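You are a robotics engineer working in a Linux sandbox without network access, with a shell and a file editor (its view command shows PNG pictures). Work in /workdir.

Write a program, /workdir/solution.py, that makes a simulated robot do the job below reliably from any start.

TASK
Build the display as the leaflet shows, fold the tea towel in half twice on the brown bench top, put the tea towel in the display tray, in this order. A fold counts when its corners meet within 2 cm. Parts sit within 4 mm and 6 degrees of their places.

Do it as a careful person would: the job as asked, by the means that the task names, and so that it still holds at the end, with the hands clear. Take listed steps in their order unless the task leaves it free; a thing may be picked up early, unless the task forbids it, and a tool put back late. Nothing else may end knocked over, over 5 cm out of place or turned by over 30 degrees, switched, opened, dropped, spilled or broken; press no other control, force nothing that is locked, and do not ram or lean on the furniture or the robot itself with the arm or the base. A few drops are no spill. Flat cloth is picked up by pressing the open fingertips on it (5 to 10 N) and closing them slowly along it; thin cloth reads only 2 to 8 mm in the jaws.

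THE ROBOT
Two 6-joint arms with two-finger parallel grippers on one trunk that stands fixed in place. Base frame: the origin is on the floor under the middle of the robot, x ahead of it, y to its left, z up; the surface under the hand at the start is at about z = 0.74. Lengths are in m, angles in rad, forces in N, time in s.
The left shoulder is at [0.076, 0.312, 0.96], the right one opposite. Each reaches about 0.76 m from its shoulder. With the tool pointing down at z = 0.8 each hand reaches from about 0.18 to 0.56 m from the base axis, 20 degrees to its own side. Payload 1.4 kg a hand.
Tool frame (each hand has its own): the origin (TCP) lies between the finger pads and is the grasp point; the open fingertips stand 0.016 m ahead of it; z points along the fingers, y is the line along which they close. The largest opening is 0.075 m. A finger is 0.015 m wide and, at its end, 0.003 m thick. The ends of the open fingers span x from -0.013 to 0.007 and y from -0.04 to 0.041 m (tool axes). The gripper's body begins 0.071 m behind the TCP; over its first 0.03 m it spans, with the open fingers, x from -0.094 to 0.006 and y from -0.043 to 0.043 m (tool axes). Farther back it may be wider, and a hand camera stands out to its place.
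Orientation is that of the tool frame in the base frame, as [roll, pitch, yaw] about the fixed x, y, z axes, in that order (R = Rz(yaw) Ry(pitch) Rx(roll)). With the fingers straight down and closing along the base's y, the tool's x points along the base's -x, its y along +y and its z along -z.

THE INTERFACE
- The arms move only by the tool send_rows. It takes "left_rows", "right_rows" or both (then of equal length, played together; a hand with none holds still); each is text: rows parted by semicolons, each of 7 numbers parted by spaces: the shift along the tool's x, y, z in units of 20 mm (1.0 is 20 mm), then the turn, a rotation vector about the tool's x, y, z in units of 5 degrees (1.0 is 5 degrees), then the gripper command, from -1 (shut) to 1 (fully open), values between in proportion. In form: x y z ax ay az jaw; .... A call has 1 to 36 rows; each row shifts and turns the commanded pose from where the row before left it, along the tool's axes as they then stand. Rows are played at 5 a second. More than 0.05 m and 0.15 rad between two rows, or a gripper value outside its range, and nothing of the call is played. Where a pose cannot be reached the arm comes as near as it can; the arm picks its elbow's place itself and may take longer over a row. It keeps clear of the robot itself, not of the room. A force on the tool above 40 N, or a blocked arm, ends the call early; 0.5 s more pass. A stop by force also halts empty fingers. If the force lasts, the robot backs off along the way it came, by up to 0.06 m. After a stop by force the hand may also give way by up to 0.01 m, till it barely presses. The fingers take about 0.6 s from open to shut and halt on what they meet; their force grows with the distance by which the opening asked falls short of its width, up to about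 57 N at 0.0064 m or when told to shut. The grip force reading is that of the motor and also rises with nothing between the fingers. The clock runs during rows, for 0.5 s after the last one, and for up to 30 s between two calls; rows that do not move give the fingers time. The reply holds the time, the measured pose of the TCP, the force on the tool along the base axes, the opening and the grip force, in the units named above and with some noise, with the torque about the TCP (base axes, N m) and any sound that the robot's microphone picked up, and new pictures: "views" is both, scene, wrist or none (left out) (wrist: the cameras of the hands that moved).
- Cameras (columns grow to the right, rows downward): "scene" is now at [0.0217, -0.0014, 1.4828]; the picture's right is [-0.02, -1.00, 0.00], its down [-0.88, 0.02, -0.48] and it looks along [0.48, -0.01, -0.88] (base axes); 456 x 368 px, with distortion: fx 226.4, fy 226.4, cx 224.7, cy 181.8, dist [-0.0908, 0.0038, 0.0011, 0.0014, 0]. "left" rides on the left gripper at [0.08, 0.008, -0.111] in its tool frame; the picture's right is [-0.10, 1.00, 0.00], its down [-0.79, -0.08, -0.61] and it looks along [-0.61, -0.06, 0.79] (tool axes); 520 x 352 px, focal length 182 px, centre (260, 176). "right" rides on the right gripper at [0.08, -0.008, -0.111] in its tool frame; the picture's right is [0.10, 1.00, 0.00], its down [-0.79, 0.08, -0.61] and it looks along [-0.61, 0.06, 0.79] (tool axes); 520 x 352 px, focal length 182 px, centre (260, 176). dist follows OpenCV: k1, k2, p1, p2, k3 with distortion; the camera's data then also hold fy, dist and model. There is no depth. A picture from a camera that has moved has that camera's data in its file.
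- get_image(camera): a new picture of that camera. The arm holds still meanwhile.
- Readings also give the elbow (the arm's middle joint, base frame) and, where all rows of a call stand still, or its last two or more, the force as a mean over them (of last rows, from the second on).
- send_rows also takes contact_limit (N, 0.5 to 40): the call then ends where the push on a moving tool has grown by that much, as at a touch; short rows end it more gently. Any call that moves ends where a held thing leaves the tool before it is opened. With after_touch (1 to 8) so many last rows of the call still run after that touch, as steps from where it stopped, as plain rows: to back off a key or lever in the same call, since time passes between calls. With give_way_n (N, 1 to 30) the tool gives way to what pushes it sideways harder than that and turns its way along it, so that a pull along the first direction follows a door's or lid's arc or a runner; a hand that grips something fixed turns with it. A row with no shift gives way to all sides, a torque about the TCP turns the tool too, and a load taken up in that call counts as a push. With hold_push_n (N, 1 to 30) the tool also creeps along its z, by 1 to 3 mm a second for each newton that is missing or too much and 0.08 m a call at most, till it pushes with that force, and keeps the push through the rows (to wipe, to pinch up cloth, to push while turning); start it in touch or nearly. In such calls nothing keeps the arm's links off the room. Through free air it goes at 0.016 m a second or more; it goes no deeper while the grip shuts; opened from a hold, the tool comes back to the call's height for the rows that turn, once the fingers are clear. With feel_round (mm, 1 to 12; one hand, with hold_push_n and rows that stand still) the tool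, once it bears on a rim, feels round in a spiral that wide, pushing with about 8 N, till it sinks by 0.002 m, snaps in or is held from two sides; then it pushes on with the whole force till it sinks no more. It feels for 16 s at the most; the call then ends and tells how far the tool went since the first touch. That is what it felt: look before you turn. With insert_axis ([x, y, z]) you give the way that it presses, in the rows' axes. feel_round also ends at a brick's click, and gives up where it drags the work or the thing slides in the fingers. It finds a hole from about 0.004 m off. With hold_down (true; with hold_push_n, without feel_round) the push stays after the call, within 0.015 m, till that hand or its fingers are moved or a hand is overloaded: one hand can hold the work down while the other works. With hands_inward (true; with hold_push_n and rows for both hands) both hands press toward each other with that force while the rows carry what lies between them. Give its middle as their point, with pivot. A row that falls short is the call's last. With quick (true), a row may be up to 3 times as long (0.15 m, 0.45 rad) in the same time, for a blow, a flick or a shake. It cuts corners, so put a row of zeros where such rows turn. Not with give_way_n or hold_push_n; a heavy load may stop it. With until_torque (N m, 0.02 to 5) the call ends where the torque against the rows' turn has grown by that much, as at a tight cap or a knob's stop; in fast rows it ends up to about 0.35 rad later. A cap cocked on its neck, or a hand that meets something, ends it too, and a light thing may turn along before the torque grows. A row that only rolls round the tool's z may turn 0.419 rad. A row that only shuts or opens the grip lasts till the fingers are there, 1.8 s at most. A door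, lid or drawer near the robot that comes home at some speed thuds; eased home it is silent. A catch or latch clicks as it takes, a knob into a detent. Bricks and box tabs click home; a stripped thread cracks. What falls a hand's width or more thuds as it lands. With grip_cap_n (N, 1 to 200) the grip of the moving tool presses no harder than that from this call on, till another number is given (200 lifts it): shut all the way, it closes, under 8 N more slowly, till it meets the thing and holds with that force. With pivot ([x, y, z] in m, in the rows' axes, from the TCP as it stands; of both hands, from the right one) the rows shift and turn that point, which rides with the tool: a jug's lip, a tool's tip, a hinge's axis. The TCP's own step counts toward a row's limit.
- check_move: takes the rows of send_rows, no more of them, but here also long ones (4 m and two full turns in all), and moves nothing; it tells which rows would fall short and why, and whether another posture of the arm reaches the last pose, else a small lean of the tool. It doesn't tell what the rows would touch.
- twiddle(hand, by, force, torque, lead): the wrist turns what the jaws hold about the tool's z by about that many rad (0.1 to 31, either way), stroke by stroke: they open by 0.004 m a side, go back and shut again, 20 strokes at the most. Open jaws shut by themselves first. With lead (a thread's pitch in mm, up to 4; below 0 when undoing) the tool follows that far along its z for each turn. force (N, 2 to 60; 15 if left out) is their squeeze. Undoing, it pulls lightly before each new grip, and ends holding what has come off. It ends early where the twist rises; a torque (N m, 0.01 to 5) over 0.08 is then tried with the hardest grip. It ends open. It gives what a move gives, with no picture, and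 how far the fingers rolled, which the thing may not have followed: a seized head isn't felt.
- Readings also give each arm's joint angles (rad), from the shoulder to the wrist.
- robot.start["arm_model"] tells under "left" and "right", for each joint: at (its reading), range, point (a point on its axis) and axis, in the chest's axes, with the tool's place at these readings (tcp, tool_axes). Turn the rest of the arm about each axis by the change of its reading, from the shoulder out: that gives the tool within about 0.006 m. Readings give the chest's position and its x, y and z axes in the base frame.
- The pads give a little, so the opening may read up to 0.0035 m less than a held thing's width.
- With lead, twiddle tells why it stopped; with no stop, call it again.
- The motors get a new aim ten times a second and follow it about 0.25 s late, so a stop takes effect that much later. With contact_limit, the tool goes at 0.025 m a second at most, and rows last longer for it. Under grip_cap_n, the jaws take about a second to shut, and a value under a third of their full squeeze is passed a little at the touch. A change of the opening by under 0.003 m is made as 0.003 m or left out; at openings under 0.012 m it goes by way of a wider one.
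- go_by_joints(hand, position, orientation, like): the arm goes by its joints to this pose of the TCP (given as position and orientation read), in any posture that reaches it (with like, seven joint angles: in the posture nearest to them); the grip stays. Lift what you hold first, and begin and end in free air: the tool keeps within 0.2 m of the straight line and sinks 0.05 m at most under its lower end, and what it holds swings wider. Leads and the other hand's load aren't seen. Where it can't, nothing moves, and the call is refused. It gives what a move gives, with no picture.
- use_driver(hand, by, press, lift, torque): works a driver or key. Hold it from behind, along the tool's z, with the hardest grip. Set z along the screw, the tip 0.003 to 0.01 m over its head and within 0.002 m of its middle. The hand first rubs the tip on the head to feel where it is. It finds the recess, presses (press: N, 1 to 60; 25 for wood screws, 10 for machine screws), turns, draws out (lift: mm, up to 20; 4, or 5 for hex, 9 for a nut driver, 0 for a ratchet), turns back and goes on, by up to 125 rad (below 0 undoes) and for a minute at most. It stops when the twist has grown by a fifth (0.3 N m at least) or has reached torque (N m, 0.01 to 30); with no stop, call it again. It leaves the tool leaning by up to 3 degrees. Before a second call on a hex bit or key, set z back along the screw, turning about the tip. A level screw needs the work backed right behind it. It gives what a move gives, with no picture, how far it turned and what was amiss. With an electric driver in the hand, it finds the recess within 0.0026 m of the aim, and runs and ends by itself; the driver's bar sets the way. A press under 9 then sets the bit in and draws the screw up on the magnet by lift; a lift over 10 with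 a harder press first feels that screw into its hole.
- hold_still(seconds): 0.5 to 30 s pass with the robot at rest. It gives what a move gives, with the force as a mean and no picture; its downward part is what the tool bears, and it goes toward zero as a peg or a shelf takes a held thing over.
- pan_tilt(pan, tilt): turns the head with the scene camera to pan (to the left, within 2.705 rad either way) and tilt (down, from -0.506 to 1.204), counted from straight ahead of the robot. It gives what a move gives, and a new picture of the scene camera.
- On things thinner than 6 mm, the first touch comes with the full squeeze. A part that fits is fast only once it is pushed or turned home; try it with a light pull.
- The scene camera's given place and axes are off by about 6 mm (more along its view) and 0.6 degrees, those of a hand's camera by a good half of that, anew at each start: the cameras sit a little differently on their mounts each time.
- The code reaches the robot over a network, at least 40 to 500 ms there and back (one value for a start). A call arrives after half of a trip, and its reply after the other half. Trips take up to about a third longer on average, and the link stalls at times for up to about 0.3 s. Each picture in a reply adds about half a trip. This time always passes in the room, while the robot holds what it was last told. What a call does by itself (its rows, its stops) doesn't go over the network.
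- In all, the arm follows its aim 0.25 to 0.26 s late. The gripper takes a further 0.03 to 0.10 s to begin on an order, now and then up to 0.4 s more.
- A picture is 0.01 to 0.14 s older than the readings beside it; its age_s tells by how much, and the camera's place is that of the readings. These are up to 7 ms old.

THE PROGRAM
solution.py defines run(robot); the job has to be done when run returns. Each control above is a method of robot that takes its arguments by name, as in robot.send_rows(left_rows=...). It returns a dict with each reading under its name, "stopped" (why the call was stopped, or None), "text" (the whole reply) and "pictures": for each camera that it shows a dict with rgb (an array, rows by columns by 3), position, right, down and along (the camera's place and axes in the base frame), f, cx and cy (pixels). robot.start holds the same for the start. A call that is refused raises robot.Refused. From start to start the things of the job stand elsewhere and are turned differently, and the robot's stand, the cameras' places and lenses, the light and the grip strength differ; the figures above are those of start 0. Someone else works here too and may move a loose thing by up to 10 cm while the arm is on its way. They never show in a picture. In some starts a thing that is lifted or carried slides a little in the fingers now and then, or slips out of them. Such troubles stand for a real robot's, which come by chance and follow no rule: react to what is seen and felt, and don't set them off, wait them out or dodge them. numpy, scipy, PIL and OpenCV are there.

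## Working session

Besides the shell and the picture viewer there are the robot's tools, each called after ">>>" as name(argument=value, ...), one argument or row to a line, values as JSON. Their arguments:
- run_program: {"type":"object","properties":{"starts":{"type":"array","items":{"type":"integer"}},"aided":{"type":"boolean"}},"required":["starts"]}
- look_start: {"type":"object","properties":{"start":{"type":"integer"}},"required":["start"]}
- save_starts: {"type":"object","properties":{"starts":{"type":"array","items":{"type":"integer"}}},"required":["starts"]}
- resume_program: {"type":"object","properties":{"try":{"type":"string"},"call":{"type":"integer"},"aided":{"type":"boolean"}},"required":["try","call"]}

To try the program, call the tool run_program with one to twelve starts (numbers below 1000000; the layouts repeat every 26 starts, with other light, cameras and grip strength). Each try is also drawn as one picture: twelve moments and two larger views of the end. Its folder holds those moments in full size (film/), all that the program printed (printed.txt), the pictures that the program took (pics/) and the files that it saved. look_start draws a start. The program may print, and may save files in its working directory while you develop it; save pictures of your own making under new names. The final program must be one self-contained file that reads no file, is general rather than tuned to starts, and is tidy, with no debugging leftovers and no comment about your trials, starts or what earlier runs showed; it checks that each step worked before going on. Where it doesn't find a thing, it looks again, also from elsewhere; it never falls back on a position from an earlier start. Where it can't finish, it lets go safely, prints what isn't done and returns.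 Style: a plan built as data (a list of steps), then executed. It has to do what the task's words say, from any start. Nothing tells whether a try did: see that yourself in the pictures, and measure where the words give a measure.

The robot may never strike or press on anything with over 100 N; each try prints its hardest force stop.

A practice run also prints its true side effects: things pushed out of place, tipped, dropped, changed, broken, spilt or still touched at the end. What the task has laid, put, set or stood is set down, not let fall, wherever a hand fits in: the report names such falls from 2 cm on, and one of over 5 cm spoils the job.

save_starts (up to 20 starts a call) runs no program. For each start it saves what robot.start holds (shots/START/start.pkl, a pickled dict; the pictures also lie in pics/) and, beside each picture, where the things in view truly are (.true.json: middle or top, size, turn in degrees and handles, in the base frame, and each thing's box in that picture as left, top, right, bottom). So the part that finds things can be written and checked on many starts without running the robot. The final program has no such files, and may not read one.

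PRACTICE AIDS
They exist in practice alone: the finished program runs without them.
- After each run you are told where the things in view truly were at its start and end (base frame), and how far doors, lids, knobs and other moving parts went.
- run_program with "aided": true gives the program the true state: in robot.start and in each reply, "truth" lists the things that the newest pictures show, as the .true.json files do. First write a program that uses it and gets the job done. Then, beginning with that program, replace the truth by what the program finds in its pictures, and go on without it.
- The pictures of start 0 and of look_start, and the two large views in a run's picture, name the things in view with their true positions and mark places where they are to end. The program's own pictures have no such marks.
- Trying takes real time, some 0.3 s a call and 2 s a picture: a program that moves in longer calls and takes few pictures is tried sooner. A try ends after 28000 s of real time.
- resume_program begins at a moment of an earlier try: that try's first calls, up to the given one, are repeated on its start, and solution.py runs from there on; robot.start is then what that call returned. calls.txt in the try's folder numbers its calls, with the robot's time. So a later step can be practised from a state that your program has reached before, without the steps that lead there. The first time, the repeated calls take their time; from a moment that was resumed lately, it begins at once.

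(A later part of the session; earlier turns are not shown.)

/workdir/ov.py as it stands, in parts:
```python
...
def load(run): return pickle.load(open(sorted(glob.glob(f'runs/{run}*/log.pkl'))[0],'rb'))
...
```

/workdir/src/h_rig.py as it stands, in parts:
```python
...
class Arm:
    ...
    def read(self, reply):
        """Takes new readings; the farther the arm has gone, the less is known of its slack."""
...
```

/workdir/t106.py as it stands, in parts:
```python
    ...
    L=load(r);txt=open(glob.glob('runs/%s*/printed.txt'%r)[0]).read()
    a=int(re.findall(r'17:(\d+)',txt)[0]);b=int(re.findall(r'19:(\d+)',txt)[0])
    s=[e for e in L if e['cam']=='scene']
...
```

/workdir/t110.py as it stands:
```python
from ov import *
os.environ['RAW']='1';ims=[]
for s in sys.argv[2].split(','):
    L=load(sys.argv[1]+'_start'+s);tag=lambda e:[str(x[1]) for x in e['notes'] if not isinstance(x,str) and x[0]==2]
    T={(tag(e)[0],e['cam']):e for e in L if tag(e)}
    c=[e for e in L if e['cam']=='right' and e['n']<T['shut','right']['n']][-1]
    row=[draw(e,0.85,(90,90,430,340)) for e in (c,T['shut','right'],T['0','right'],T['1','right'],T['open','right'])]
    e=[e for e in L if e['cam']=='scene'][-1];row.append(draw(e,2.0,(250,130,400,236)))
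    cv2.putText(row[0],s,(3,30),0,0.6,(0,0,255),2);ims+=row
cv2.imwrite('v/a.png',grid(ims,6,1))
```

```bash
cd /workdir && cat src/o_towel.py
```

```text
TRAY_MIDDLE, TRAY_FLOOR = -0.012, 0.005
TIPS, TOWEL = np.array([0, 0, 0.017]), (0.461, 0.317)
PAR = dict(opening=0.052, force=8.0, sweep=0.125, inset=0.014, off=0.012, drag=5.0, pull=0.002, carry=0.055, loose=0.012, spine=0.02, tension=0.008, tension2=0.0, over=0,
           force2=11.0, opening2=0.052, pace=0.006, clear=0.04, swing=0.6, leans=((0.6, 0.6), (0.3, 0.6)), leans2=((0.85, 1.1), (0.6, 0.85), (0.6, 0.6), (0.3, 0.6)), reach=0.004, pull2=0.002, tilt=0.45,
           stack=0.002, roll=0.15, force3=10.0, stroke=0.04, start=0.06, near=1, hem=(0.007, 0.015), room=(0.004, 0.008), release=0.05, aside=0.0,
           rock=0.07, feel=6.0, level=(0, 1),
           skew=-0.016, skew2=0.045, shift=0.0015, shift2=0.0, lift=0.075, gap=0.05)
TILTS = (0, -0.2, 0.15, -0.4, 0.3, 0.45, 0.58, 0.68, 0.75)


def touch_pose(along, heading, tilt):
    """A tool pose with the fingertips on the y axis of a frame on the bench."""
    return pose([0, along, 0.001 + 0.005 * abs(np.sin(tilt))], tool_axes(heading, tilt)) @ pose(-TIPS)


def footprint(T, size, height=0.01):
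    return [(box(*size, 0, height), T)]


def shutting(opening):
    return [*np.arange(opening - PAR["pace"], 0.012, -PAR["pace"]), 0.0, 0.0]


def strip_shifts(before, after, closed):
    """How far along x the cloth has moved between two strips, outside either finger, as the jaws closed so far."""
    inward, shifts = np.arange(-8, closed / 0.0005 + 1, dtype=int), []
    for span, steps in ((np.arange(70, 145), inward), (np.arange(256, 331), -inward)):
        misses = [np.nanvar(after[:, span] - before[:, span - k]) for k in steps]
        shifts.append(steps[np.nanargmin(misses)] * 0.0005)
    return np.array(shifts)


class Crease:
    """The line along which the towel is to be folded. Its frame has y along the line and x toward the robot. For each
    end of the line, `insets` tells how far inside the towel the fingertips stand. Once the towel is doubled, its
    lower ply is caught by the margin that shows at the loose end."""

    def __init__(self, towel, stripes, doubled):
        turn = min((rz(0), rz(np.pi)), key=lambda turn: (towel.T[:3, :3] @ turn)[0, 0])
        self.depth, self.width, self.stripes = TOWEL[doubled] / 2, towel.size[1], stripes @ turn[:2, :2]
        self.T, self.loose = towel.T @ pose(R=turn) @ pose([self.depth - towel.size[0] / 2, 0, 0]), -doubled
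        self.insets = {end: {0: PAR["inset"], 1: PAR["loose"], -1: PAR["spine"]}[end * self.loose] for end in (1, -1)}
        self.opening, self.pull, self.tension = [PAR[key + "2" * doubled] for key in ("opening", "pull", "tension")]
        self.force = (PAR["force"], PAR["force2" if doubled else "force"])
        self.skew, self.shift, self.slack = PAR["skew" + "2" * doubled], PAR["shift" + "2" * doubled], 0.0

    @property
    def ends(self):
        """For each end, how far out the fingertips go and how they are best tilted."""
        return {end: (self.width / 2 - inset - 0.004, PAR["tilt"] * (end == self.loose)) for end, inset in self.insets.items()}

    def hands(self, touches):
        return {side: self.T @ G for side, G in touches.items()}

    def align(self, world, sights):
        """Moves onto the towel's middle line, along which a stripe has its edge. A sight is a view and a y."""
        seen = [(y, world.stripe(view, self.T @ pose([0, y, 0]))) for view, y in sights]
        ys, marks = np.array([pair for pair in seen if pair[1] is not None]).reshape(-1, 2).T
        if len(ys) > 1:
            marks = np.unwrap(marks - self.stripes[0] * STRIPE / 2 - self.skew * ys - self.shift, period=CHECK)
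            marks -= CHECK * round(marks.mean() / CHECK)
            slope, shift = np.polyfit(ys, marks, 1)
            self.T, self.slack = self.T @ pose([shift, 0, 0], rz(-slope)), -shift
        return list(marks)


class Fold:
    """Lifting the towel by a crease and laying it down behind a goal."""

    def __init__(self, crease, goal, lean, swing, sweep):
        self.crease, self.goal, self.lean, self.sweep = crease, goal, lean, sweep
        tail = crease.depth - crease.opening / 2
        self.lift = tail + PAR["clear"]
        self.landing = [(-tail - sweep, self.lift, swing), (-tail - sweep, tail + 0.018, swing),
                        (0.025 - tail, tail - 0.015, swing), (-0.03, 0.05, swing)]

    @property
    def ground(self):
        """The part of the bench that the cloth passes over as it is laid."""
        length = self.crease.depth + self.sweep - 0.02
        return footprint(self.goal @ pose([0.01 - length / 2, 0, 0]), (length, self.crease.width), 0.15)

    @property
    def result(self):
        return Outline(self.goal @ pose([-self.crease.depth / 2, 0, 0], rz(-np.pi / 2)), (self.crease.width, self.crease.depth))

    def hand(self, S, G):
        """The pose of a hand that holds at G, with the crease at S. Only the hand at the loose end leans far."""
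        return S @ pose(R=ry(min(0, PAR["swing"] + np.arcsin(S[2, 0])) * (G[1, 3] * self.crease.loose < 0))) @ G

    def legs(self):
        """The crease's way from where it is pinched to where it is laid."""
        start = self.crease.T
        stops = [(start, 0.008), (shifted(start, UP * 0.03), 0.014), (start @ pose(UP * self.lift, ry(self.landing[0][2])), 0.02),
                 *((self.goal @ pose([x, 0, z], ry(lean)), 0.012) for x, z, lean in self.landing),
                 (self.goal @ pose([0, 0, 0.004 + 0.02 * self.lean], ry(self.lean)), 0)]
        return [line(A, B, stride, 0.08) for (A, stride), (B, _) in zip(stops, stops[1:])]

    def frames(self):
        return [self.crease.T] + [S for leg in self.legs() for S in leg[::-3][::-1]]


class Stow:
    """Drawing the folded towel over the tray's end wall by the side with its first crease, at which all plies hang
    together. One finger pins them while the other turns their ends up against it. The frames have their origin at
    the pin and their x the way that the towel goes."""

    def __init__(self, towel, tray, tilt, lean):
        self.flap, self.grip, self.lean = PAR["carry"] - PAR["off"], touch_pose(0, np.pi / 2, tilt), lean
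        ahead = towel.size[0] / 2 - self.flap
        self.pin = towel.T @ pose([-ahead, PAR["aside"], 0], rz(np.pi))
        self.goal = tray @ pose([PAR["aside"] + PAR["room"][0], TRAY_MIDDLE + PAR["room"][1] + ahead, TRAY_FLOOR], rz(np.pi / 2))
        self.result = Outline(self.goal @ pose([-ahead, 0, 0], rz(np.pi)), towel.size)

    def hand(self, S, width):
        """The hand's pose with the pin at S and the outer finger a little lower."""
        roll = np.arcsin(PAR["stack"] / max(width, PAR["stack"] / np.sin(PAR["roll"])))
        return S @ pose(R=ry(roll)) @ pose([width / 2, 0, 0]) @ self.grip

    def way(self):
        stops = [self.pin, shifted(self.pin, UP * PAR["lift"]), self.goal @ pose([-0.13, 0, PAR["lift"] - 0.01], ry(self.lean / 2)),
                 self.goal @ pose([-0.02, 0, 0.02], ry(self.lean)), self.goal @ pose(UP * 0.003, ry(self.lean))]
        return [line(A, B, 0.009, 0.08) for A, B in zip(stops, stops[1:])]


class Folder(Builder):
    """Folds the towel by lifting it along its middle and laying it down to one side."""

    folds, cloth_held = 0, False

    def view_towel(self):
        for side in SIDE:
            self.park(side)
        view = self.world.picture("scene")
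        if not self.world.find_towel(view):
            raise Trouble("the towel is not to be seen")
        if not self.folds:
            self.world.read_stripes(view)
        return view

    def hand_clear(self, side, T, width):
        """Whether a hand that works on the towel keeps off the other things."""
        tall = self.others(self.world.tray) + BEAM
        return (self.fits(side, T, tall, 0.012, 0, width=width)
                and self.fits(side, T, self.world.tray.solids + BENCH, 0.003, 0, width=width / 3))

    def touches(self, frames, ends, headings, width, hand=np.matmul):
        """How both hands best follow these frames: their poses there. `ends` gives, for each end of y, how far out
        the fingertips go and the best tilt; `width` is the jaws' at the start and at the end."""
        way, choices, widths = np.sign(frames[0][1, 1] + frames[-1][1, 1]), [], [width] * 3 + [width / 3] * len(frames)
        for side, s in SIDE.items():
            arm, rated, (out, best) = self.arm[side], [], ends[-s * way]
            for G, tilt in [(touch_pose(-s * way * out, s * way * heading, tilt), tilt) for heading in headings for tilt in TILTS
                            if not best or abs(tilt - best) < 0.16]:
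                poses = [hand(S, G) for S in frames[:1] + frames]
                poses[:0] = shifted(poses[0], UP * 0.05), drawn_back(poses[-1], 0.05)
                if all(clearance(hand_solids(side, T, 0.0), BEAM, 0.012) >= 0.012 * self.care for T in poses[:-7:-1]) and all(
                        arm.ease(T) > 0.08 * self.care for T in poses):
                    rated.append((min(0.3, *map(arm.ease, poses)) - (0.4 + 2 * best) * abs(tilt - best), G, poses))
            if not rated:
                return None
            choices.append(rated)

        @cache
        def clear(k, j):
            return all(self.hand_clear(list(SIDE)[k], T, w) for T, w in zip(choices[k][j][2], widths))

        for (i, left), (j, right) in sorted(product(*map(enumerate, choices)), key=lambda pair: -pair[0][1][0] - pair[1][1][0]):
            arms = ([arm.solids(arm.solve(T), w) for arm, T in zip(self.arm.values(), pair)] for *pair, w in zip(left[2], right[2], widths))
            if all(clearance(*pair) > 0.012 + 0.008 * self.care for pair in arms) and clear(0, i) and clear(1, j):
                return {"left": left[1], "right": right[1]}
        return None

    def best_of(self, options, what):
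        """The first of the options, in order of cost, for which a way is found."""
        options = sorted(options, key=lambda option: option[0])
        for self.care in (1.0, 0.4):
            for _, plan, *arguments in options:
                found = plan(*arguments)
                if found:
                    return (*arguments, found)
        raise Trouble(f"no way to {what}")

    def others(self, *left_out):
        return [s for thing in self.world.things if thing not in left_out for s in thing.solids]

    def plan_fold(self, fold):
        if clearance(fold.ground, self.others()) >= 0.02 * self.care:
            return self.touches(fold.frames(), fold.crease.ends, [np.pi / 2], fold.crease.opening, fold.hand)

    def hover(self, poses, width):
        self.rig.set_jaws({side: width for side in poses})
        for side, T in poses.items():
            self.go(side, shifted(T, UP * 0.05))
        if self.world.towel_moved(self.world.picture("scene")):
            raise Trouble("the towel is not where it was")

    def edge_miss(self, view, crease, G, height=0.002):
        """How far along the crease the fingertips at G have to go to stand rightly inside the towel's edge."""
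        end = np.sign(G[1, 3])
        frame, out = crease.T @ pose(UP * height, rz(np.pi * (end < 0))), end * apply(G, FINGERTIP * (1, 0, 1))[1]
        x, y, _ = apply(inv(frame), self.world.cloth_edge(view, frame, 0.055, out + crease.insets[end])).T
        if len(x) < 10:
            return 0.0
        edge, inset = np.polyval(np.polyfit(x, y, 2), np.array([-0.5, 0.5]) * crease.opening).min(), crease.insets[end]
        stripe = self.world.stripe(view, frame @ pose([0, edge - 0.025, -0.002], rz(-np.pi / 2)), CHECK / 2)
        if end == crease.loose and stripe is not None:
            inset = max(0.003, 0.025 + stripe - STRIPE / 2 - PAR["reach"])
            self.note("i%.0f" % (inset * 1000))
        return end * max(edge - inset - out, -0.03)

    def aim(self, crease, touches, align=True):
        """Moves the crease onto what the hands' cameras show of the towel, and the hands to its ends."""
        views = {side: self.world.picture(side) for side in SIDE}
        if align:
            self.note(crease.align(self.world, [(views[side], apply(G, TIPS)[1] * 0.85) for side, G in touches.items()]))
        for side, G in touches.items():
            touches[side] = shifted(G, Y_AXIS * self.edge_miss(views[side], crease, G))

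    def level(self, frame, touches, width):
        """Rolls each hand till both its fingers bear alike, as felt by touching down with one and with the other."""
        felt = {side: [] for side in touches}
        for way in (1, -1):
            poses = {side: frame @ pose(R=ry(way * PAR["rock"])) @ G for side, G in touches.items()}
            self.come_down(poses)
            self.bear_down({side: [T] * 4 for side, T in poses.items()}, PAR["feel"])
            for side in touches:
                tips = apply(inv(frame) @ self.arm[side].tool, TIPS + np.outer((1, -1), Y_AXIS * width / 2))
                felt[side].append(max(tips, key=lambda tip: way * tip[0])[2])
            self.rig.follow({side: [shifted(T, UP * z) for z in (0.005, 0.015)] for side, T in poses.items()}, free=False)
        for side, (near, far) in felt.items():
            self.note("i%.1f/%.1f" % (np.degrees((far - near) / width), (far + near) * 500))
            touches[side] = pose(R=ry((far - near) / width)) @ touches[side]

    def find_margin(self, crease, touches):
        """Presses the fingertips on the towel, and sets those at its loose end anew till they stand on the margin."""
        frame = crease.T
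        for _ in range(3):
            self.bear_down({side: [T] * 3 for side, T in crease.hands(touches).items()}, crease.force)
            G = inv(frame) @ self.arm["left"].tool
            miss = self.edge_miss(self.world.picture("left"), crease, G, apply(G, FINGERTIP * (1, 0, 1))[2] - 0.001)
            self.note(miss)
            if abs(miss) < 0.0025:
                return
            self.rig.follow({"left": [shifted(frame @ touches["left"], UP * z) for z in (0.004, 0.012)]}, free=False)
            touches["left"] = shifted(touches["left"], Y_AXIS * miss)
            self.come_down({"left": frame @ touches["left"]})

    def come_down(self, poses):
        above = {side: shifted(T, UP * 0.015) for side, T in poses.items()}
        self.rig.follow({side: line(self.arm[side].tool, T, 0.012) for side, T in above.items()})
        self.rig.settle(above, 0.001, 3)
        self.rig.follow({side: [shifted(T, UP * z) for z in (0.01, 0.006, 0.003)] for side, T in poses.items()}, free=False)

    def bear_down(self, paths, force, ramp=True, **options):
        force = dict(zip(SIDE, np.ones(2) * force))
        return self.rig.track({side: [self.arm[side].pressing(T, apply(T, TIPS), -UP * force[side] * min(1, (k + 1) / 3 if ramp else 1))
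                                      for k, T in enumerate(poses)] for side, poses in paths.items()}, free=False, **options)

    def lift_off(self, sides=SIDE, **options):
        self.rig.follow({side: line(self.arm[side].tool, drawn_back(self.arm[side].tool, 0.06), 0.01) for side in sides},
                        free=False, **options)

    def strip(self, side, crease):
        """What a hand's camera shows of the cloth along the line of its fingertips."""
        tips = apply(inv(crease.T) @ self.arm[side].tool, FINGERTIP * (1, 0, 1))
        T = crease.T @ pose([*tips[:2], 0.002], rx(np.pi * (tips[1] > 0)))
        return self.world.cloth_strip(self.world.picture(side), T)

    def check_pinch(self, sides, opening):
        self.note("shut")
        if min(self.arm[side].width for side in sides) < 0.0015:
            self.rig.set_jaws(dict.fromkeys(sides, opening), 6)
            self.lift_off(sides)
            raise Trouble("the fingers have not caught the towel")
        self.cloth_held = True

    def pinch(self, crease, touches):
        """Presses the open fingertips on the towel and shuts them step by step. A hand rolls toward a finger that slips."""
        self.bear_down({side: [T] * 4 for side, T in crease.hands(touches).items()}, crease.force)
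        strips, rolls = {side: self.strip(side, crease) for side in SIDE}, np.zeros(2)
        for width in shutting(crease.opening):
            led = {side: pose(Y_AXIS * crease.tension * np.sign(G[1, 3]), ry(roll)) @ G for (side, G), roll in zip(touches.items(), rolls)}
            paths = {side: [T] * 2 for side, T in crease.hands(led).items()}
            any(self.bear_down(paths, crease.force, False, jaws=dict.fromkeys(SIDE, [jaw_for(width)])) for _ in range(3))
            if width > 0.033:
                shifts = [strip_shifts(strip, self.strip(side, crease), crease.opening - width) for side, strip in strips.items()]
                self.note(tuple(shifts))
                rolls = np.clip(10 * np.sum(shifts, 1), -0.07, 0.07)
            self.note("step")
        self.check_pinch(SIDE, crease.opening)

    def lay(self, fold, touches):
        crease = fold.crease
        self.hover(crease.hands(touches), crease.opening)
        self.lay_now = fold
        self.aim(crease, touches)
        if PAR["level"][self.folds]:
            self.level(crease.T, touches, crease.opening)
        self.come_down(crease.hands(touches))
        if crease.loose:
            self.find_margin(crease, touches)
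        self.note("down")
        self.pinch(crease, touches)
        grips = {side: shifted(G, Y_AXIS * crease.pull * np.sign(G[1, 3])) for side, G in touches.items()}
        for k, leg in enumerate(fold.legs()):
            self.rig.follow({side: [fold.hand(S, G) for S in leg] for side, G in grips.items()}, free=False)
            self.note(k)
        self.rig.set_jaws(dict.fromkeys(SIDE, 0.024), 4)
        self.note("open")
        self.cloth_held = False
        self.lift_off(jaws=dict.fromkeys(SIDE, np.linspace(jaw_for(0.024), 1, 8)))
        self.world.towel, self.folds = fold.result, self.folds + 1
        self.world.stripes = crease.stripes @ rz(-np.pi / 2)[:2, :2]

    def note(self, tag):
        pass

    def find_crease(self):
        view = self.view_towel()
        crease = Crease(self.world.towel, self.world.stripes, self.folds)
        self.note(crease.align(self.world, [(view, y) for y in np.linspace(-1, 1, 5) * (crease.width / 2 - 0.035)]))
        return crease

    def fold(self):
        """Doubles the towel across the side that points more nearly away from the robot."""
        crease, near = self.find_crease(), max(0.27, self.world.front + 0.03)
        for _ in range(3):
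            self.smooth_towel(crease)
            crease = self.find_crease()
            if crease.slack < 0.0045:
                break
        self.best_of([(0, self.touches, [crease.T], crease.ends, [np.pi / 2], crease.opening)], "pinch the towel")
        options = [(dx + 2 * abs(dy) + 0.5 * abs(yaw) - (lean + swing) / 2 - 6 * sweep, self.plan_fold,
                    Fold(crease, pose([near + dx, dy, BENCH_Z], rz(np.pi + yaw)), lean, swing, sweep))
                   for dx, dy, yaw, (lean, swing), sweep in product(np.arange(6 if self.folds else 3) * 0.03, (0, -0.04, 0.04, -0.08, 0.08), (0, -0.25, 0.25),
                                                           PAR["leans" + "2" * self.folds], PAR["sweep"] - np.arange(3) * 0.03)]
        self.lay(*self.best_of(options, "fold the towel"))

    def plan_turn(self, goal, spot, back=0):
        towel, across = self.world.towel, pose(R=rz(heading_of(spot) - np.pi / 2))
        outlines = [thing.corners for thing in self.world.things if thing.known and not thing.parent]
        path = slide_path(towel.T, goal, Outline(pose(), towel.size).corners, outlines, 0.015 * self.care)
        if all(T[0, 3] - abs(T[0, :2] @ spot) > self.world.front + 0.02 for T in path):
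            touches = self.touches([T @ across for T in path[:1] + path[::-4][::-1]], dict.fromkeys((1, -1), (np.hypot(*spot), 0.0)),
                                   np.radians(np.arange(0, 360, 45)), 0.0)
            return touches and (path + path[-2:-2 - back:-1], {side: across @ G for side, G in touches.items()})

    def turn_towel(self, spot, way=None):
        """Slides the towel round under fingertips at a spot and the opposite one, till its long side points this way
        (degrees). The blue end of the flat towel goes to the near side, so that the light one comes to lie on top."""
        self.view_towel()
        towel, front = self.world.towel, self.world.front
        options, (a, b) = [], spot
        way = 180 * (self.world.stripes[0] > 0) if way is None else way
        for yaw, x, y, back in product((-18, 0, 18), max(0.33, front + towel.size[0] / 2 - 0.08) + np.arange(6) * 0.025,
                                       np.arange(-2, 3) * 0.04, {PAR["over"] * (not self.folds), 0}):
            goal = pose([x, y, BENCH_Z], rz(np.radians(way + yaw)))
            goal = goal @ pose(R=rz(0.06 * back * np.sign((inv(towel.T) @ goal)[1, 0])))
            overhang = max(0, front - Outline(goal, towel.size).corners[:, 0].min())
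            half = blend(towel.T, goal, 0.5)
            spot = max(((a, b), (-a, b)), key=lambda spot: abs(half[1, :2] @ spot))
            options.append((2 * overhang + gap(towel.T, goal) @ np.array([0.5, 0.05]) + 0.001 * abs(yaw) + 2 * abs(y) + 4 * max(0, x - 0.43)
                            - 0.1 * back, self.plan_turn, goal, spot, back))
        self.slide_towel(*self.best_of(options, "turn the towel")[-1])

    def slide_towel(self, path, touches):
        self.hover({side: path[0] @ G for side, G in touches.items()}, 0.0)
        self.stroke(path, touches)
        self.world.towel = Outline(path[-1], self.world.towel.size)

    def stroke(self, path, touches):
        """Draws the cloth along under the fingertips."""
        self.come_down({side: path[0] @ G for side, G in touches.items()})
        self.bear_down({side: [T @ G for T in path[:1] * 2 + path + path[-1:]] for side, G in touches.items()}, PAR["drag"])
        self.lift_off()

    def plan_stroke(self, crease, start, length):
        frames = [crease.T @ pose([x, 0, 0]) for x in (start, start + length)]
        overhang = self.world.front - apply(crease.T, [crease.depth + length, 0, 0])[0]
        if overhang < 0.1 and all(apply(frames[1], [0, end * out, 0])[0] > self.world.front + 0.015 for end, (out, _) in crease.ends.items()):
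            return self.touches(frames, crease.ends, [np.pi / 2], 0.0)

    def smooth_towel(self, crease):
        """Draws the towel along by both its sides, so that these lie taut where they are to be pinched."""
        towel = self.world.towel
        crease.insets, crease.loose, crease.opening = dict.fromkeys((1, -1), PAR["hem"][self.folds]), 0, 0.01
        options = [(-length - 0.1 * way * PAR["near"], self.plan_stroke, crease, way * PAR["start"], way * length)
                   for way in (1, -1) for length in (PAR["stroke"], PAR["stroke"] * 0.6)]
        _, start, length, touches = self.best_of(options, "smooth the towel")
        self.note("%.0f,%.0f" % (start * 1000, length * 1000))
        crease.T = crease.T @ pose([start, 0, 0])
        self.hover(crease.hands(touches), 0.0)
        self.aim(crease, touches, False)
        self.stroke([crease.T @ pose([x, 0, 0]) for x in np.linspace(0, length, 7)], touches)
        self.world.towel = Outline(shifted(towel.T, crease.T[:3, 0] * length), towel.size)

    def fetch_tray(self):
        """Brings the tray's low end up to the folded towel's first crease."""
        self.view_towel()
        towel = self.world.towel
        self.move_tray(towel.T @ pose([-towel.size[0] / 2 - PAR["gap"] - TRAY.corners[:, 1].max(), 0, 0], rz(np.pi / 2)))

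    def plan_stow(self, stow):
        first, last = stow.hand(stow.pin, PAR["carry"]), stow.hand(stow.goal @ pose(R=ry(stow.lean)), PAR["release"])
        stops = [(shifted(first, UP * 0.05), PAR["carry"]), (first, PAR["carry"]), (last, PAR["release"]), (drawn_back(last, 0.06), PAR["release"])]
        stops += [(stow.hand(S, 0.008), 0.008) for leg in stow.way() for S in leg[::-3]]
        return all(self.arm["right"].ease(T) > 0.08 * self.care and self.hand_clear("right", T, width) for T, width in stops)

    def stow_towel(self):
        world, arm = self.world, self.arm["right"]
        self.view_towel()
        self.locate(world.tray)
        options = [(abs(tilt) - 2 * lean, self.plan_stow, Stow(world.towel, world.tray.T, tilt, lean))
                   for tilt, lean in product((0, 0.2, -0.2, 0.4, -0.4), (0, -0.15, -0.3))]
        stow = self.lay_now = self.best_of(options, "lay the towel in the tray")[0]
        self.hover({"right": stow.hand(stow.pin, PAR["carry"])}, PAR["carry"])
        edge = world.cloth_edge(world.picture("right"), stow.pin @ pose(UP * 0.006, rz(-np.pi / 2)), 0.025, stow.flap)
        if len(edge) > 4:
            self.note([np.median(apply(inv(stow.pin), edge)[:, 0]) - stow.flap])
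            stow.pin = stow.pin @ pose(X_AXIS * (np.median(apply(inv(stow.pin), edge)[:, 0]) - stow.flap))
        self.come_down({"right": stow.hand(stow.pin, PAR["carry"])})
        self.bear_down({"right": [stow.hand(stow.pin, PAR["carry"])] * 4}, PAR["force3"])
        self.note("down")
        for width in shutting(PAR["carry"]):
            any(self.bear_down({"right": [stow.hand(stow.pin, width)] * 2}, PAR["force3"], False, jaws={"right": [jaw_for(width)]}) for _ in range(3))
            self.note("step")
        self.check_pinch(["right"], PAR["carry"])
        held = arm.width
        for k, leg in enumerate(stow.way()):
            self.rig.follow({"right": [stow.hand(S, held) for S in leg]}, free=False)
            self.note(k)
        widths = np.linspace(held, PAR["release"], 7)
        self.rig.follow({"right": [stow.hand(leg[-1], width) for width in widths]}, jaws={"right": list(map(jaw_for, widths))}, free=False)
        self.note("open")
        self.cloth_held = False
        self.lift_off(["right"])
        world.towel, self.folds = stow.result, self.folds + 1

    def waiting_place(self):
        return pose([max(0.36, self.world.front + 0.18), self.world.towel.corners[:, 1].min() - 0.27, BENCH_Z], rz(-np.pi / 2))
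```

```bash
cd /workdir && cat src/z_main.py && cat exp/full.py && cat mkb.py && cat t117.py t118.py t108.py
```

```text
ATTEMPTS = 5


def make_plan(job):
    world = job.world
    tray, sign = world.tray, world.sign
    holes = [Socket(tray, (x, RAIL_Y, RAIL_Z), POST_DEPTH) for x in (HOLE_X, -HOLE_X)]
    return [
        ("calibrate the hand cameras", job.calibrate_cameras),
        ("find the things", job.survey),
        ("calibrate the left arm", job.calibrate_arm, "left"),
        ("calibrate the right arm", job.calibrate_arm, "right"),
        ("set the tray up for building", lambda: job.move_tray(job.building_place())),
        ("fit the label", job.fit, world.label, Socket(tray, (0, RAIL_Y, RAIL_Z), LABEL_DEPTH)),
        ("fit the first post", job.fit, world.posts[0], holes[0]),
        ("fit the second post", job.fit, world.posts[1], holes[1]),
        ("fit the sign", job.fit, sign, Socket(tray, SIGN_SEAT + UP * SIGN_DEPTH, SIGN_DEPTH)),
        ("fit the hoop", job.fit, world.hoop, Socket(sign, (0, 0, 0.05), HOOP_DEPTH)),
        ("set the display straight", job.true_up, True),
        ("slide the tray aside", lambda: job.move_tray(job.waiting_place())),
        ("turn the towel", job.turn_towel, (0.11, 0.11)),
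        ("fold the towel once", job.fold),
        ("turn the doubled towel", job.turn_towel, (0.11, 0.06), 180),
        ("fold the towel again", job.fold),
        ("fetch the tray", job.fetch_tray),
        ("lay the towel in the tray", job.stow_towel),
        ("check the display", job.true_up),
        ("take the hands away", job.recover),
    ]


class Job(Folder):
    """The whole job, and the ways out of trouble."""

    def recover(self):
        """Lets go of the towel, frees the empty hands from whatever they touch and takes them out of the way."""
        if self.cloth_held:
            self.cloth_held = False
            self.rig.follow({side: line(arm.tool, shifted(arm.tool, UP * min(0, BENCH_Z + 0.05 - arm.tool[2, 3])), 0.01)
                             for side, arm in self.arm.items()}, free=False)
            self.rig.set_jaws(dict.fromkeys(SIDE, 0.04), 4)
        for side, arm in self.arm.items():
            for thing in self.held(side):
                if arm.width < 0.002:
                    thing.lose()
            if not self.held(side) and self.room(side, arm.q, self.obstacles(side)) < 0.015:
                self.let_go(side, min(OPENING, arm.width + 0.02))
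        for side in SIDE:
            if not self.held(side):
                self.park(side)
        self.look("scene", self.world.things)

    def give_up(self):
        """Puts down what the hands still hold."""
        for side in SIDE:
            for thing in self.held(side):
                self.put_down(side, thing)
        self.recover()


def carry_out(job, entry):
    """Tries a step a few times. Returns whether it worked."""
    name, action, *arguments = entry
    for attempt in range(ATTEMPTS):
        try:
            if attempt:
                job.recover()
            job.care = 1.0
            action(*arguments)
            return True
        except Exception as trouble:
            print(f"Trouble when trying to {name}: {trouble}")
    return False


def run(robot):
    job = Job(World(robot))
    plan = make_plan(job)
    for count, entry in enumerate(plan):
        if not carry_out(job, entry):
            carry_out(job, ("let go safely", job.give_up))
            print("Not done:", "; ".join(name for name, *_ in plan[count:]))
            return
    print("The job is done.")
def towel_truth():
    t=[t for t in DEV['spy'].truth if t['name']=='tea towel']
    return (np.array(t[0]['own_corners']),t[0]) if t else (None,None)
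def report(job,tag):
    for s in SIDE: job.park(s)
    v=job.world.picture('scene')
    C,t=towel_truth();o=job.world.towel
    d=lambda a,b:'%d,%d'%tuple((C[a]-C[b])[:2]*1000)
    worst=max(np.linalg.norm(C[a]-C[b]) for a,b in (((0,3),(1,2)) if tag in ('F1','R') else product(range(4),range(4))))
    k=np.argsort(C[:,2]) if tag=='F2' else 0
    print(' ',DEV['spy'].n,tag,'W%d'%(worst*1000),d(0,3),d(1,2),*([d(0,1),d(3,2)] if tag!='F1' else []),'t%d'%(t['top_z']*1000-740),t['lies_open'],*([''.join(map(str,k))] if tag=='F2' else []))
    if tag=='S':
        y=[t for t in DEV['spy'].truth if t['name']=='display tray' and 'top' in t][0]
        P=(np.array(t['corners'])-y['top'])@rz(np.radians(y['yaw']));print('  in tray',(1000*(np.array([.1115,.144])-np.abs(P[:,:2]).max(0))).round())
    return worst
def note(job,tag):
    if isinstance(tag,list): return print(' a',*['-' if m is None else '%.0f'%(m*1000) for m in tag],end='')
    if isinstance(tag,tuple): return PAR.get('strips') and print(' s'+'/'.join('%.0f,%.0f'%tuple(t*1000) for t in tag),end='')
    if isinstance(tag,str) and ',' in tag: return print(' T'+tag,end='')
    if isinstance(tag,str) and tag[0]=='i': return print(' '+tag,end='')
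    if isinstance(tag,float): return print(' m%.0f'%(tag*1000),end='')
    if tag=='step' and PAR.get('drift') and job.folds<2: print(' d'+'/'.join('%.0f'%(1000*abs(apply(inv(job.lay_now.crease)@a.tool,TIPS)[1])) for a in job.arm.values()),end='')
    if tag=='shut': print(' w',*['%.1f'%(a.width*1000) for a in job.arm.values()],'L%.1f s%.0f'%(job.lay_now.lean,1000*getattr(job.lay_now,'sweep',0)),end='')
    if job.folds in PAR.get('watch',()) and tag in PAR.get('tags',('down','shut',2,4,6,'open')):
        for h in SIDE if job.folds<2 else ('right','scene')[:1+(tag in (0,1,2,'open'))]:
            job.world.picture(h);DEV['extra']=None;DEV['notes'].append((job.folds,tag,getattr(job.lay_now,'crease',None),job.lay_now.goal))
Job.note=note
def display_errors():
    tr=DEV['spy'].truth or [];y=[t for t in tr if t['name']=='display tray' and 'centre' in t]
    if not y: return print('  display unseen')
    y=y[0];out=[]
    for t in tr:
        if t['name'] in ('sign post','dark green sign','cream label block','little woven hoop'):
            p=(np.array(t['centre'])-y['centre'])@rz(np.radians(y['yaw']))*1000
            out.append('%s %.0f,%.0f,%.0f %s/%s'%(t['name'].split()[-1][0] if 'label' not in t['name'] else 'l',*p,'' if 'post' in t['name'] else '%.0f'%((t['yaw']-y['yaw']+90)%180-90),t.get('tilt','')))
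    print('  D',' | '.join(out))
def experiment(job):
    n=int(re.findall(r'start(\d+)',os.getcwd())[0]);V=CONFIG.get('par',[{}]);PAR.update(V[n//26%len(V)])
    try:
        for k,entry in enumerate(make_plan(job)):
            if k<DEV['step'] or k>PAR.get('last',CONFIG.get('last',99)) or k in PAR.get('skip',CONFIG.get('skip',())): continue
            DEV['step']=k;dev_save();print('%d:%d'%(k,DEV['spy'].n),end=' ') if k>3 else 0
            if not carry_out(job,entry): break
            tag={13:'F1',15:'F2',17:'S'}.get(k)
            if tag and DEV['spy'].truth and report(job,tag)>0.07: break
            if k in (9,10,19) and job.world.hoop.parent is job.world.sign: job.world.picture('scene');display_errors()
        else: DEV['step']=99;dev_save()
    finally: job.rig.robot.pan_tilt(pan=2.6,tilt=-0.5)
"""mkb.py 'dict(a)' 'dict(b)' : towel variants for starts 156-181 / 182-207, build only for 260-311, all steps for others"""
import subprocess,sys
tw=dict(skip=(4,5,6,7,8,9,10,18),last=17)
par=[{}]*40
par[6]={**tw,**eval(sys.argv[1])};par[7]={**tw,**eval(sys.argv[2])};par[10]=par[11]=dict(last=10)
subprocess.run(['python3','mk.py',"exp='full',verbose=0,acts='',par=%r"%par])
from ov import *
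for r in sys.argv[1:]:
  for d in sorted(glob.glob('runs/%s_*'%r)):
    try: L=pickle.load(open(d+'/log.pkl','rb'))
    except Exception: continue
    out=[];seen=set()
    for e in L:
        for x in e['notes']:
            if not isinstance(x,str) and x[0]==int(os.environ.get('F',1)) and x[1] not in seen:
                t=[t for t in e['truth'] or [] if t['name']=='tea towel']
                if not t: continue
                seen.add(x[1]);C=np.array(t[0]['own_corners'])*1000;G=x[3];C=C@G[:3,:3]
                out.append('%s: %d,%d/%d,%d'%(x[1],*(C[0]-C[1])[[0,1]],*(C[3]-C[2])[[0,1]]) if x[0] else '%s: %d,%d/%d,%d'%(x[1],*(C[0]-C[3])[[0,1]],*(C[1]-C[2])[[0,1]]))
    if out: print(d[5:].replace('_start',':'),' '.join(out))
from ov import *
os.environ['RAW']='1';ims=[];import re
for rs in sys.argv[1:]:
    L=load(rs.replace(':','_start'));t=open(glob.glob('runs/'+rs.replace(':','_start'))[0]+'/printed.txt').read()
    n=int(re.findall(r'(\d+) F2 W',t)[0]);n19=int(re.findall(r'\d+:(\d+)',t)[-1])
    e=[e for e in L if e['cam']=='scene' and e['n']<=n+1][-1];v=view_of(e)
    C=np.array([t for t in e['truth'] if t['name']=='tea towel'][0]['own_corners']);c=np.mean(e['towel'],0)
    g=np.mgrid[0.14:-0.14:-0.0008,0.16:-0.16:-0.0008];P=np.stack([g[0]+c[0],g[1]+c[1],g[0]*0+0.748],-1)
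    uv=v.project(P.reshape(-1,3)).reshape(*g.shape[1:],2).astype('f4');im=cv2.remap(e['rgb'][:,:,::-1],uv,None,cv2.INTER_CUBIC)
    for k,p in enumerate(C): q=(int((0.16-(p[1]-c[1]))/.0008),int((0.14-(p[0]-c[0]))/.0008));cv2.putText(im,str(k),(q[0]-4,q[1]+4),0,0.4,(0,0,255),1)
    cv2.putText(im,rs,(3,14),0,0.5,(0,0,255),1);ims.append(im)
    e=[e for e in L if e['cam']=='right' and e['n']>n19][0];ims.append(cv2.resize(draw(e,1.3,(100,60,420,340)),(400,350)))
cv2.imwrite('v/a.png',grid(ims,4,1))
import sys,glob,re
for r in sys.argv[1:]:
    for d in sorted(glob.glob('runs/%s_*'%r)):
        t=open(d+'/printed.txt').read()
        print(d[5:].replace('_start',':'),' | '.join(m.strip() for m in re.findall(r'(?:F1|F2| S) W\d+(?: -?\d+,-?\d+)+ t\d+ [\d.]+(?: [0-3]{4})?',t)))
```

```bash
cd /workdir && python3 t110.py 060 159,166,202
```

```text
(no output)
```

View /workdir/v/a.png

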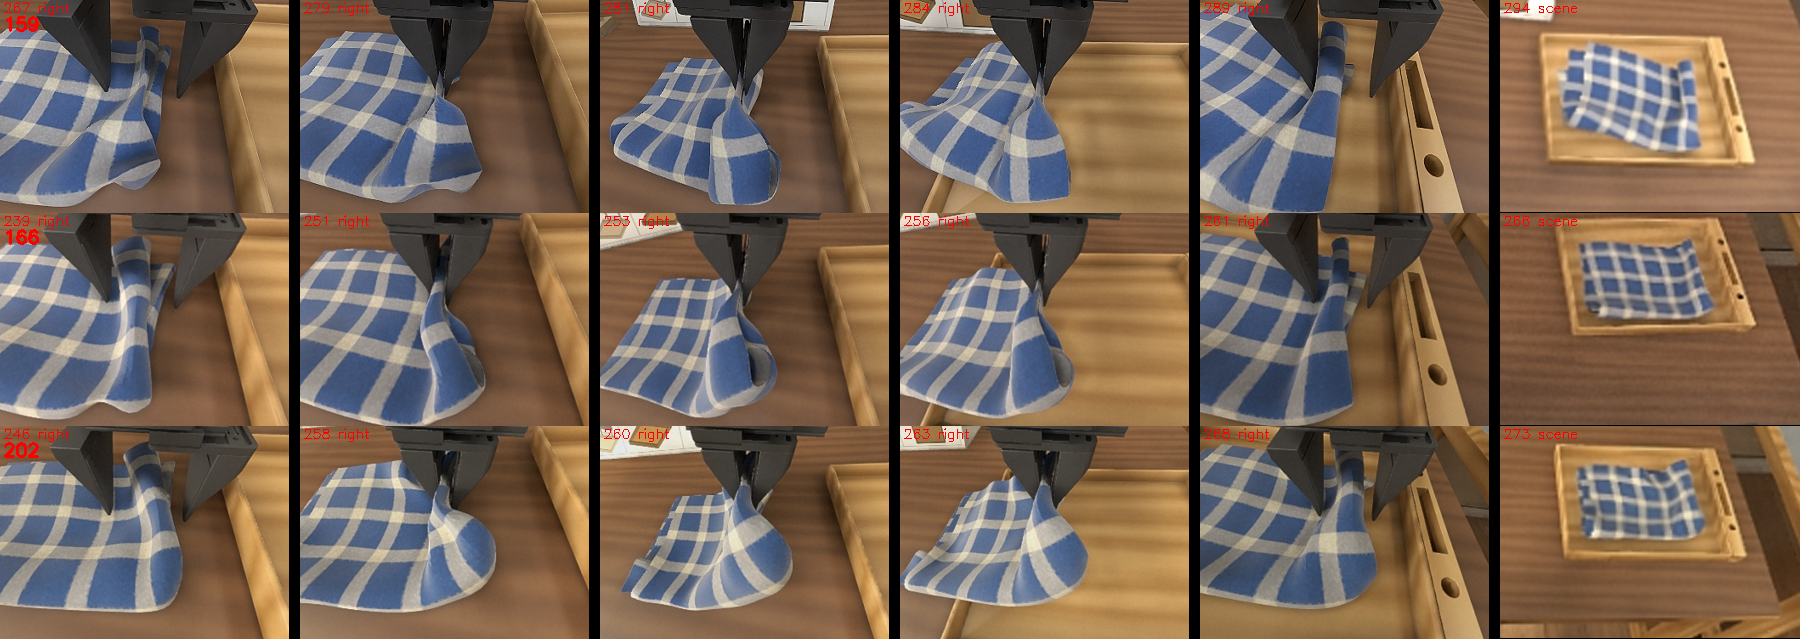

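```bash
cd /workdir && cat > t120.py <<'EOF'
from ov import *
import re
for r in sys.argv[1:]:
  for d in sorted(glob.glob('runs/%s_*'%r)):
    try: L=pickle.load(open(d+'/log.pkl','rb'))
    except Exception: continue
    out=[];seen=set();txt=open(d+'/printed.txt').read();m=re.findall(r'17:(\d+)',txt)
    if not m: continue
    def tw(e):
        t=[t for t in e['truth'] or [] if t['name']=='tea towel'];return np.array(t[0]['own_corners'])*1000 if t else None
    def f(C): return ' '.join('%d,%d'%tuple((C[k]-C[2])[:2])+('' if abs((C[k]-C[2])[2])<8 else ',z%d'%(C[k]-C[2])[2]) for k in (1,3,0))
    pre=[e for e in L if e['n']<=int(m[0])+3 and tw(e) is not None][-1];out.append('pre: '+f(tw(pre)))
    for e in L:
        for x in e['notes']:
            if not isinstance(x,str) and x[0]==2 and x[1] not in seen and tw(e) is not None:
                seen.add(x[1]);out.append('%s: %s'%(x[1],f(tw(e))))
    out.append('end: '+f(tw([e for e in L if tw(e) is not None][-1])))
    print(d[5:].replace('_start',':'),' | '.join(out))
EOF
python3 t120.py 060 058; grep -h -o "w [0-9.]* [0-9.]* L0.[0-9] s[0-9]* *[0-9]* F2 W.*" runs/05[4-8]*/printed.txt runs/060*/printed.txt | sort -k2 -n
```

```text
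060:156 pre: -9,4 3,8 -10,19 | down: -9,4 3,8 -10,19 | shut: -8,4 3,8 -7,11 | 0: -8,5 3,8 -4,10 | 1: -10,8 3,8 2,5 | open: -18,24 2,7 2,5 | end: -18,24 2,7 2,5
060:159 pre: -7,-17 2,10 10,-5 | down: -7,-17 2,9 10,-5 | shut: -7,-16 3,9 15,-18 | 0: -9,-15 3,8 13,-20 | 1: -25,14 5,5 14,-25,z11 | open: -33,29 6,4 20,-30 | end: -33,29 6,4 20,-30
060:161 pre: -20,10 -43,33 -30,32 | down: -20,10 -43,33 -30,32 | shut: -19,11 -41,34 -22,23 | 0: -18,12 -37,38 -15,24 | 1: -20,21 -29,31 2,8 | open: -24,27 -30,28 2,9 | end: -24,27 -30,28 2,9
060:166 pre: -5,-13 12,13 6,7 | down: -5,-13 12,13 6,7 | shut: -4,-14 11,10 6,0 | 0: -5,-14 10,9 6,0 | 1: -9,-6 12,7 14,-6 | open: -14,7 13,5 16,-7 | end: -14,7 13,5 16,-7
060:168 pre: -19,-6 -5,8 -21,13 | down: -19,-6 -5,8 -21,13 | shut: -19,-6 -5,8 -21,14 | 0: -18,-6 -2,2 -16,5 | 1: -20,-2 2,-8 -6,-9 | open: -23,5 4,-8 1,-10 | end: -23,5 4,-8 1,-10
060:175 pre: -6,-16 4,4 -7,10 | down: -6,-16 5,4 -6,10 | shut: -7,-15 5,4 -1,0 | 0: -8,-14 5,4 1,1 | 1: -11,-9 9,-4 10,-9 | open: -12,-3 10,-3 12,-8 | end: -12,-3 10,-3 12,-8
060:183 pre: 25,-26 47,-35 17,-35 | down: 25,-26 47,-35 17,-35 | shut: 23,-27 45,-41 18,-36 | 0: 20,-30 41,-45 14,-38 | 1: 9,-11 41,-45,z19 20,-39,z13 | open: 6,-3 42,-50 21,-41 | end: 6,-3 42,-50 21,-41
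060:189 pre: -15,-12 4,26 0,0 | down: -15,-12 4,26 1,-1 | shut: -15,-13 4,25 3,-5 | 0: -16,-12 4,26 3,-4 | 1: -22,-2 7,26 4,-2 | open: -28,17 9,27 5,-2 | end: -28,18 9,27 4,-2
060:196 pre: -2,-16 3,1 -2,0 | down: -2,-17 4,0 -2,0 | shut: -2,-17 4,0 0,-6 | 0: -3,-16 4,0 -1,-5 | 1: -3,-16 7,-4 5,-12 | open: -5,-7 9,-7 8,-18 | end: -5,-8 9,-7 8,-18
060:202 pre: -10,-9 -12,0 -12,1 | down: -10,-9 -11,0 -11,1 | shut: -11,-8 -11,0 -1,-13 | 0: -11,-8 -11,1 -2,-12 | 1: -13,-6 -10,0 0,-14 | open: -17,5 -7,-1 5,-18 | end: -17,5 -7,-1 5,-17
060:207 pre: 3,-25 -8,16 2,-22 | down: 3,-25 -8,16 2,-22 | shut: 3,-25 -7,15 0,-21 | 0: 1,-25 -7,16 -2,-20 | 1: -2,-19 -5,17 -4,-19 | open: -4,-10 -5,16 -7,-16 | end: -4,-10 -5,16 -8,-16
058:156 pre: -8,-17 316,-25 309,-26 | end: -6,-12 7,2 6,-4
058:161 pre: -6,-21 315,-23 311,-27 | end: 5,-15 124,-74,z-11 140,-106,z-14
058:166 pre: 3,3 312,-31 318,-31 | end: -10,0 7,7 18,-9
058:168 pre: 3,3 290,-102 311,-46 | end: -14,-31,z19 129,-85,z-29 129,-76,z-27
058:175 pre: -13,-22 313,-42 302,-40 | end: 5,-4,z-21 59,-29,z-39 62,-59,z-34
058:183 pre: 1,-1 316,-28 317,-30 | end: -22,-10 -56,-18 -38,-3
058:186 pre: 7,4 313,-41 319,-45 | end: -40,2 -52,10 -13,30
058:189 pre: 3,2 314,-32 318,-36 | end: -29,124,z10 -58,96 -34,180
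058:196 pre: -9,-15 310,-61 305,-59 | end: 95,-204 -36,31 0,-24
058:202 pre: 4,0 314,-32 318,-33 | end: -2,-6,z18 306,-36 307,-36
058:207 pre: 3,-2 311,-62 313,-65 | end: 3,-2 288,-13,z-18 279,-7,z-17
w 1.4 3.8 L0.8 s125  274 F2 W266 -88,193 53,168 4,-55 146,-80 t43 0.35 1203
w 1.6 2.6 L0.8 s125  236 F2 W142 -51,112 -44,94 53,15 60,-3 t48 0.3 0123
w 1.7 2.0 L0.8 s125  215 F2 W42 9,-37 3,-24 -1,3 -7,16 t41 0.28 1230
w 1.8 2.0 L0.8 s125  224 F2 W42 -4,-26 -15,-11 15,11 4,26 t40 0.29 1230
w 1.8 7.3 L0.8 s125  176 F2 W13 -11,-7 -7,-2 -3,-2 1,3 t29 0.28 0321
w 1.9 1.9 L0.6 s95  230 F2 W28 8,-15 -7,-17 16,12 1,10 t37 0.26 1230
w 1.9 2.4 L0.8 s125  176 F2 W22 -8,5 -14,3 10,-1 4,-3 t41 0.26 0321
w 2.0 1.7 L0.8 s125  176 F2 W34 -22,17 6,20 -33,-1 -5,2 t44 0.24 0231
w 2.0 3.3 L0.8 s125  194 F2 W111 -36,81 -21,39 -25,62 -10,20 t43 0.29 0231
w 2.2 2.2 L0.8 s125  230 F2 W25 -16,5 -19,-6 -2,19 -5,7 t37 0.27 1230
w 2.2 5.3 L0.8 s125  188 F2 W23 -8,3 -5,2 -5,19 -2,18 t34 0.28 0231
w 2.5 2.2 L0.8 s125  252 F2 W25 -9,0 -5,-12 1,23 5,10 t44 0.26 1230
w 2.5 5.9 L0.8 s125  202 F2 W31 -6,-5 -5,-12 11,20 12,13 t37 0.27 1230
w 2.5 7.6 L0.8 s125  213 F2 W27 -10,9 -12,-10 3,27 1,8 t49 0.27 1230
w 2.7 2.1 L0.8 s125  213 F2 W39 -2,7 -4,-17 0,39 -2,15 t40 0.27 0123
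w 2.7 2.2 L0.6 s95  236 F2 W49 24,-1 -43,-7 44,21 -23,14 t43 0.25 0123
w 2.7 3.5 L0.8 s125  223 F2 W27 -10,-10 -2,-22 -4,16 4,4 t35 0.27 1230
w 2.8 2.0 L0.8 s125  183 F2 W21 -12,2 -16,0 7,12 3,10 t31 0.28 1230
w 2.9 5.8 L0.8 s125  210 F2 W43 1,2 -3,-15 -27,33 -31,16 t37 0.26 1230
w 3.0 7.0 L0.8 s125  214 F2 W45 6,-2 -6,-20 -19,36 -31,17 t35 0.28 1230
w 3.2 2.1 L0.8 s125  186 F2 W37 -13,9 -1,-1 22,22 34,11 t37 0.27 1230
w 3.2 4.5 L0.8 s125  187 F2 W19 -5,5 -3,12 0,-11 2,-4 t42 0.27 0321
w 3.2 4.6 L0.8 s125  196 F2 W42 7,-2 -22,-3 -7,20 -36,19 t40 0.28 1230
w 3.2 5.9 L0.8 s125  208 F2 W21 -13,10 -9,3 -1,15 3,7 t32 0.27 1230
w 3.4 5.4 L0.8 s125  206 F2 W13 0,1 -10,-8 -2,9 -12,0 t43 0.25 1230
w 3.5 2.1 L0.8 s125  196 F2 W38 1,-5 -21,-5 -6,24 -28,24 t43 0.28 1230
w 3.6 2.2 L0.8 s125  185 F2 W19 -7,1 -4,-12 3,17 6,4 t39 0.26 1230
w 3.6 2.2 L0.8 s125  288 F2 W263 24,-184 -114,-169 -9,-62 -148,-48 t32 0.4 0231
w 3.6 2.5 L0.8 s125  191 F2 W25 -6,9 -16,6 3,-13 -7,-16 t40 0.26 0321
w 3.6 2.9 L0.8 s125  238 F2 W58 -3,4 -17,-7 54,18 40,6 t42 0.25 3201
w 3.7 1.9 L0.8 s125  234 F2 W54 13,-1 -19,9 -10,22 -42,33 t27 0.29 1230
w 4.3 2.2 L0.8 s125  206 F2 W21 -6,-3 -2,-21 0,17 4,-1 t41 0.27 1230
w 4.3 3.2 L0.8 s125  212 F2 W56 -10,11 -16,33 -4,20 -10,41 t30 0.28 0123
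w 4.4 3.0 L0.8 s125  241 F2 W28 -10,-2 -1,-21 -7,25 2,6 t31 0.26 1230
w 4.5 3.0 L0.8 s125  191 F2 W28 -13,-4 -1,-28 -6,19 6,-5 t38 0.28 1230
w 4.6 2.1 L0.8 s125  206 F2 W30 -3,-3 -4,-15 4,25 3,13 t43 0.28 1230
w 5.2 2.6 L0.8 s125  201 F2 W44 -4,20 6,31 2,13 12,24 t43 0.28 0231
w 5.9 3.3 L0.8 s125  201 F2 W22 -13,5 -2,-11 -7,21 4,4 t42 0.27 1230
w 6.1 2.1 L0.8 s125  208 F2 W26 -10,5 -6,-16 -1,25 3,4 t33 0.27 1203
w 6.2 8.0 L0.8 s125  272 F2 W45 18,11 -45,-3 37,7 -26,-7 t43 0.27 0231
w 6.3 5.7 L0.8 s125  232 F2 W17 -4,-1 -2,-16 0,16 2,1 t33 0.28 1230
w 6.5 3.7 L0.8 s125  245 F2 W37 -33,-15 -8,14 -24,-27 1,2 t29 0.28 0321
w 6.6 3.1 L0.8 s125  202 F2 W136 -64,96 9,120 14,15 87,39 t40 0.29 0123
w 6.7 6.7 L0.8 s125  195 F2 W16 -12,-6 -8,-2 -3,-10 1,-6 t38 0.27 0321
w 6.7 8.5 L0.8 s125  208 F2 W26 7,5 -2,6 8,19 -1,20 t36 0.26 1230
w 7.0 2.8 L0.8 s125  223 F2 W23 -8,-1 -2,-16 -1,20 5,5 t51 0.25 1230
w 7.5 6.7 L0.8 s125  210 F2 W58 -29,0 25,-25 -8,-9 46,-34 t40 0.29 1230
w 7.5 7.5 L0.8 s125  269 F2 W29 -11,9 -4,-13 -2,28 5,5 t28 0.28 1203
w 7.7 4.6 L0.8 s125  187 F2 W34 -10,9 -2,-17 -3,34 5,7 t30 0.27 1203
w 8.3 2.1 L0.8 s125  199 F2 W73 3,2 1,-16 -68,20 -70,2 t37 0.25 1230
```

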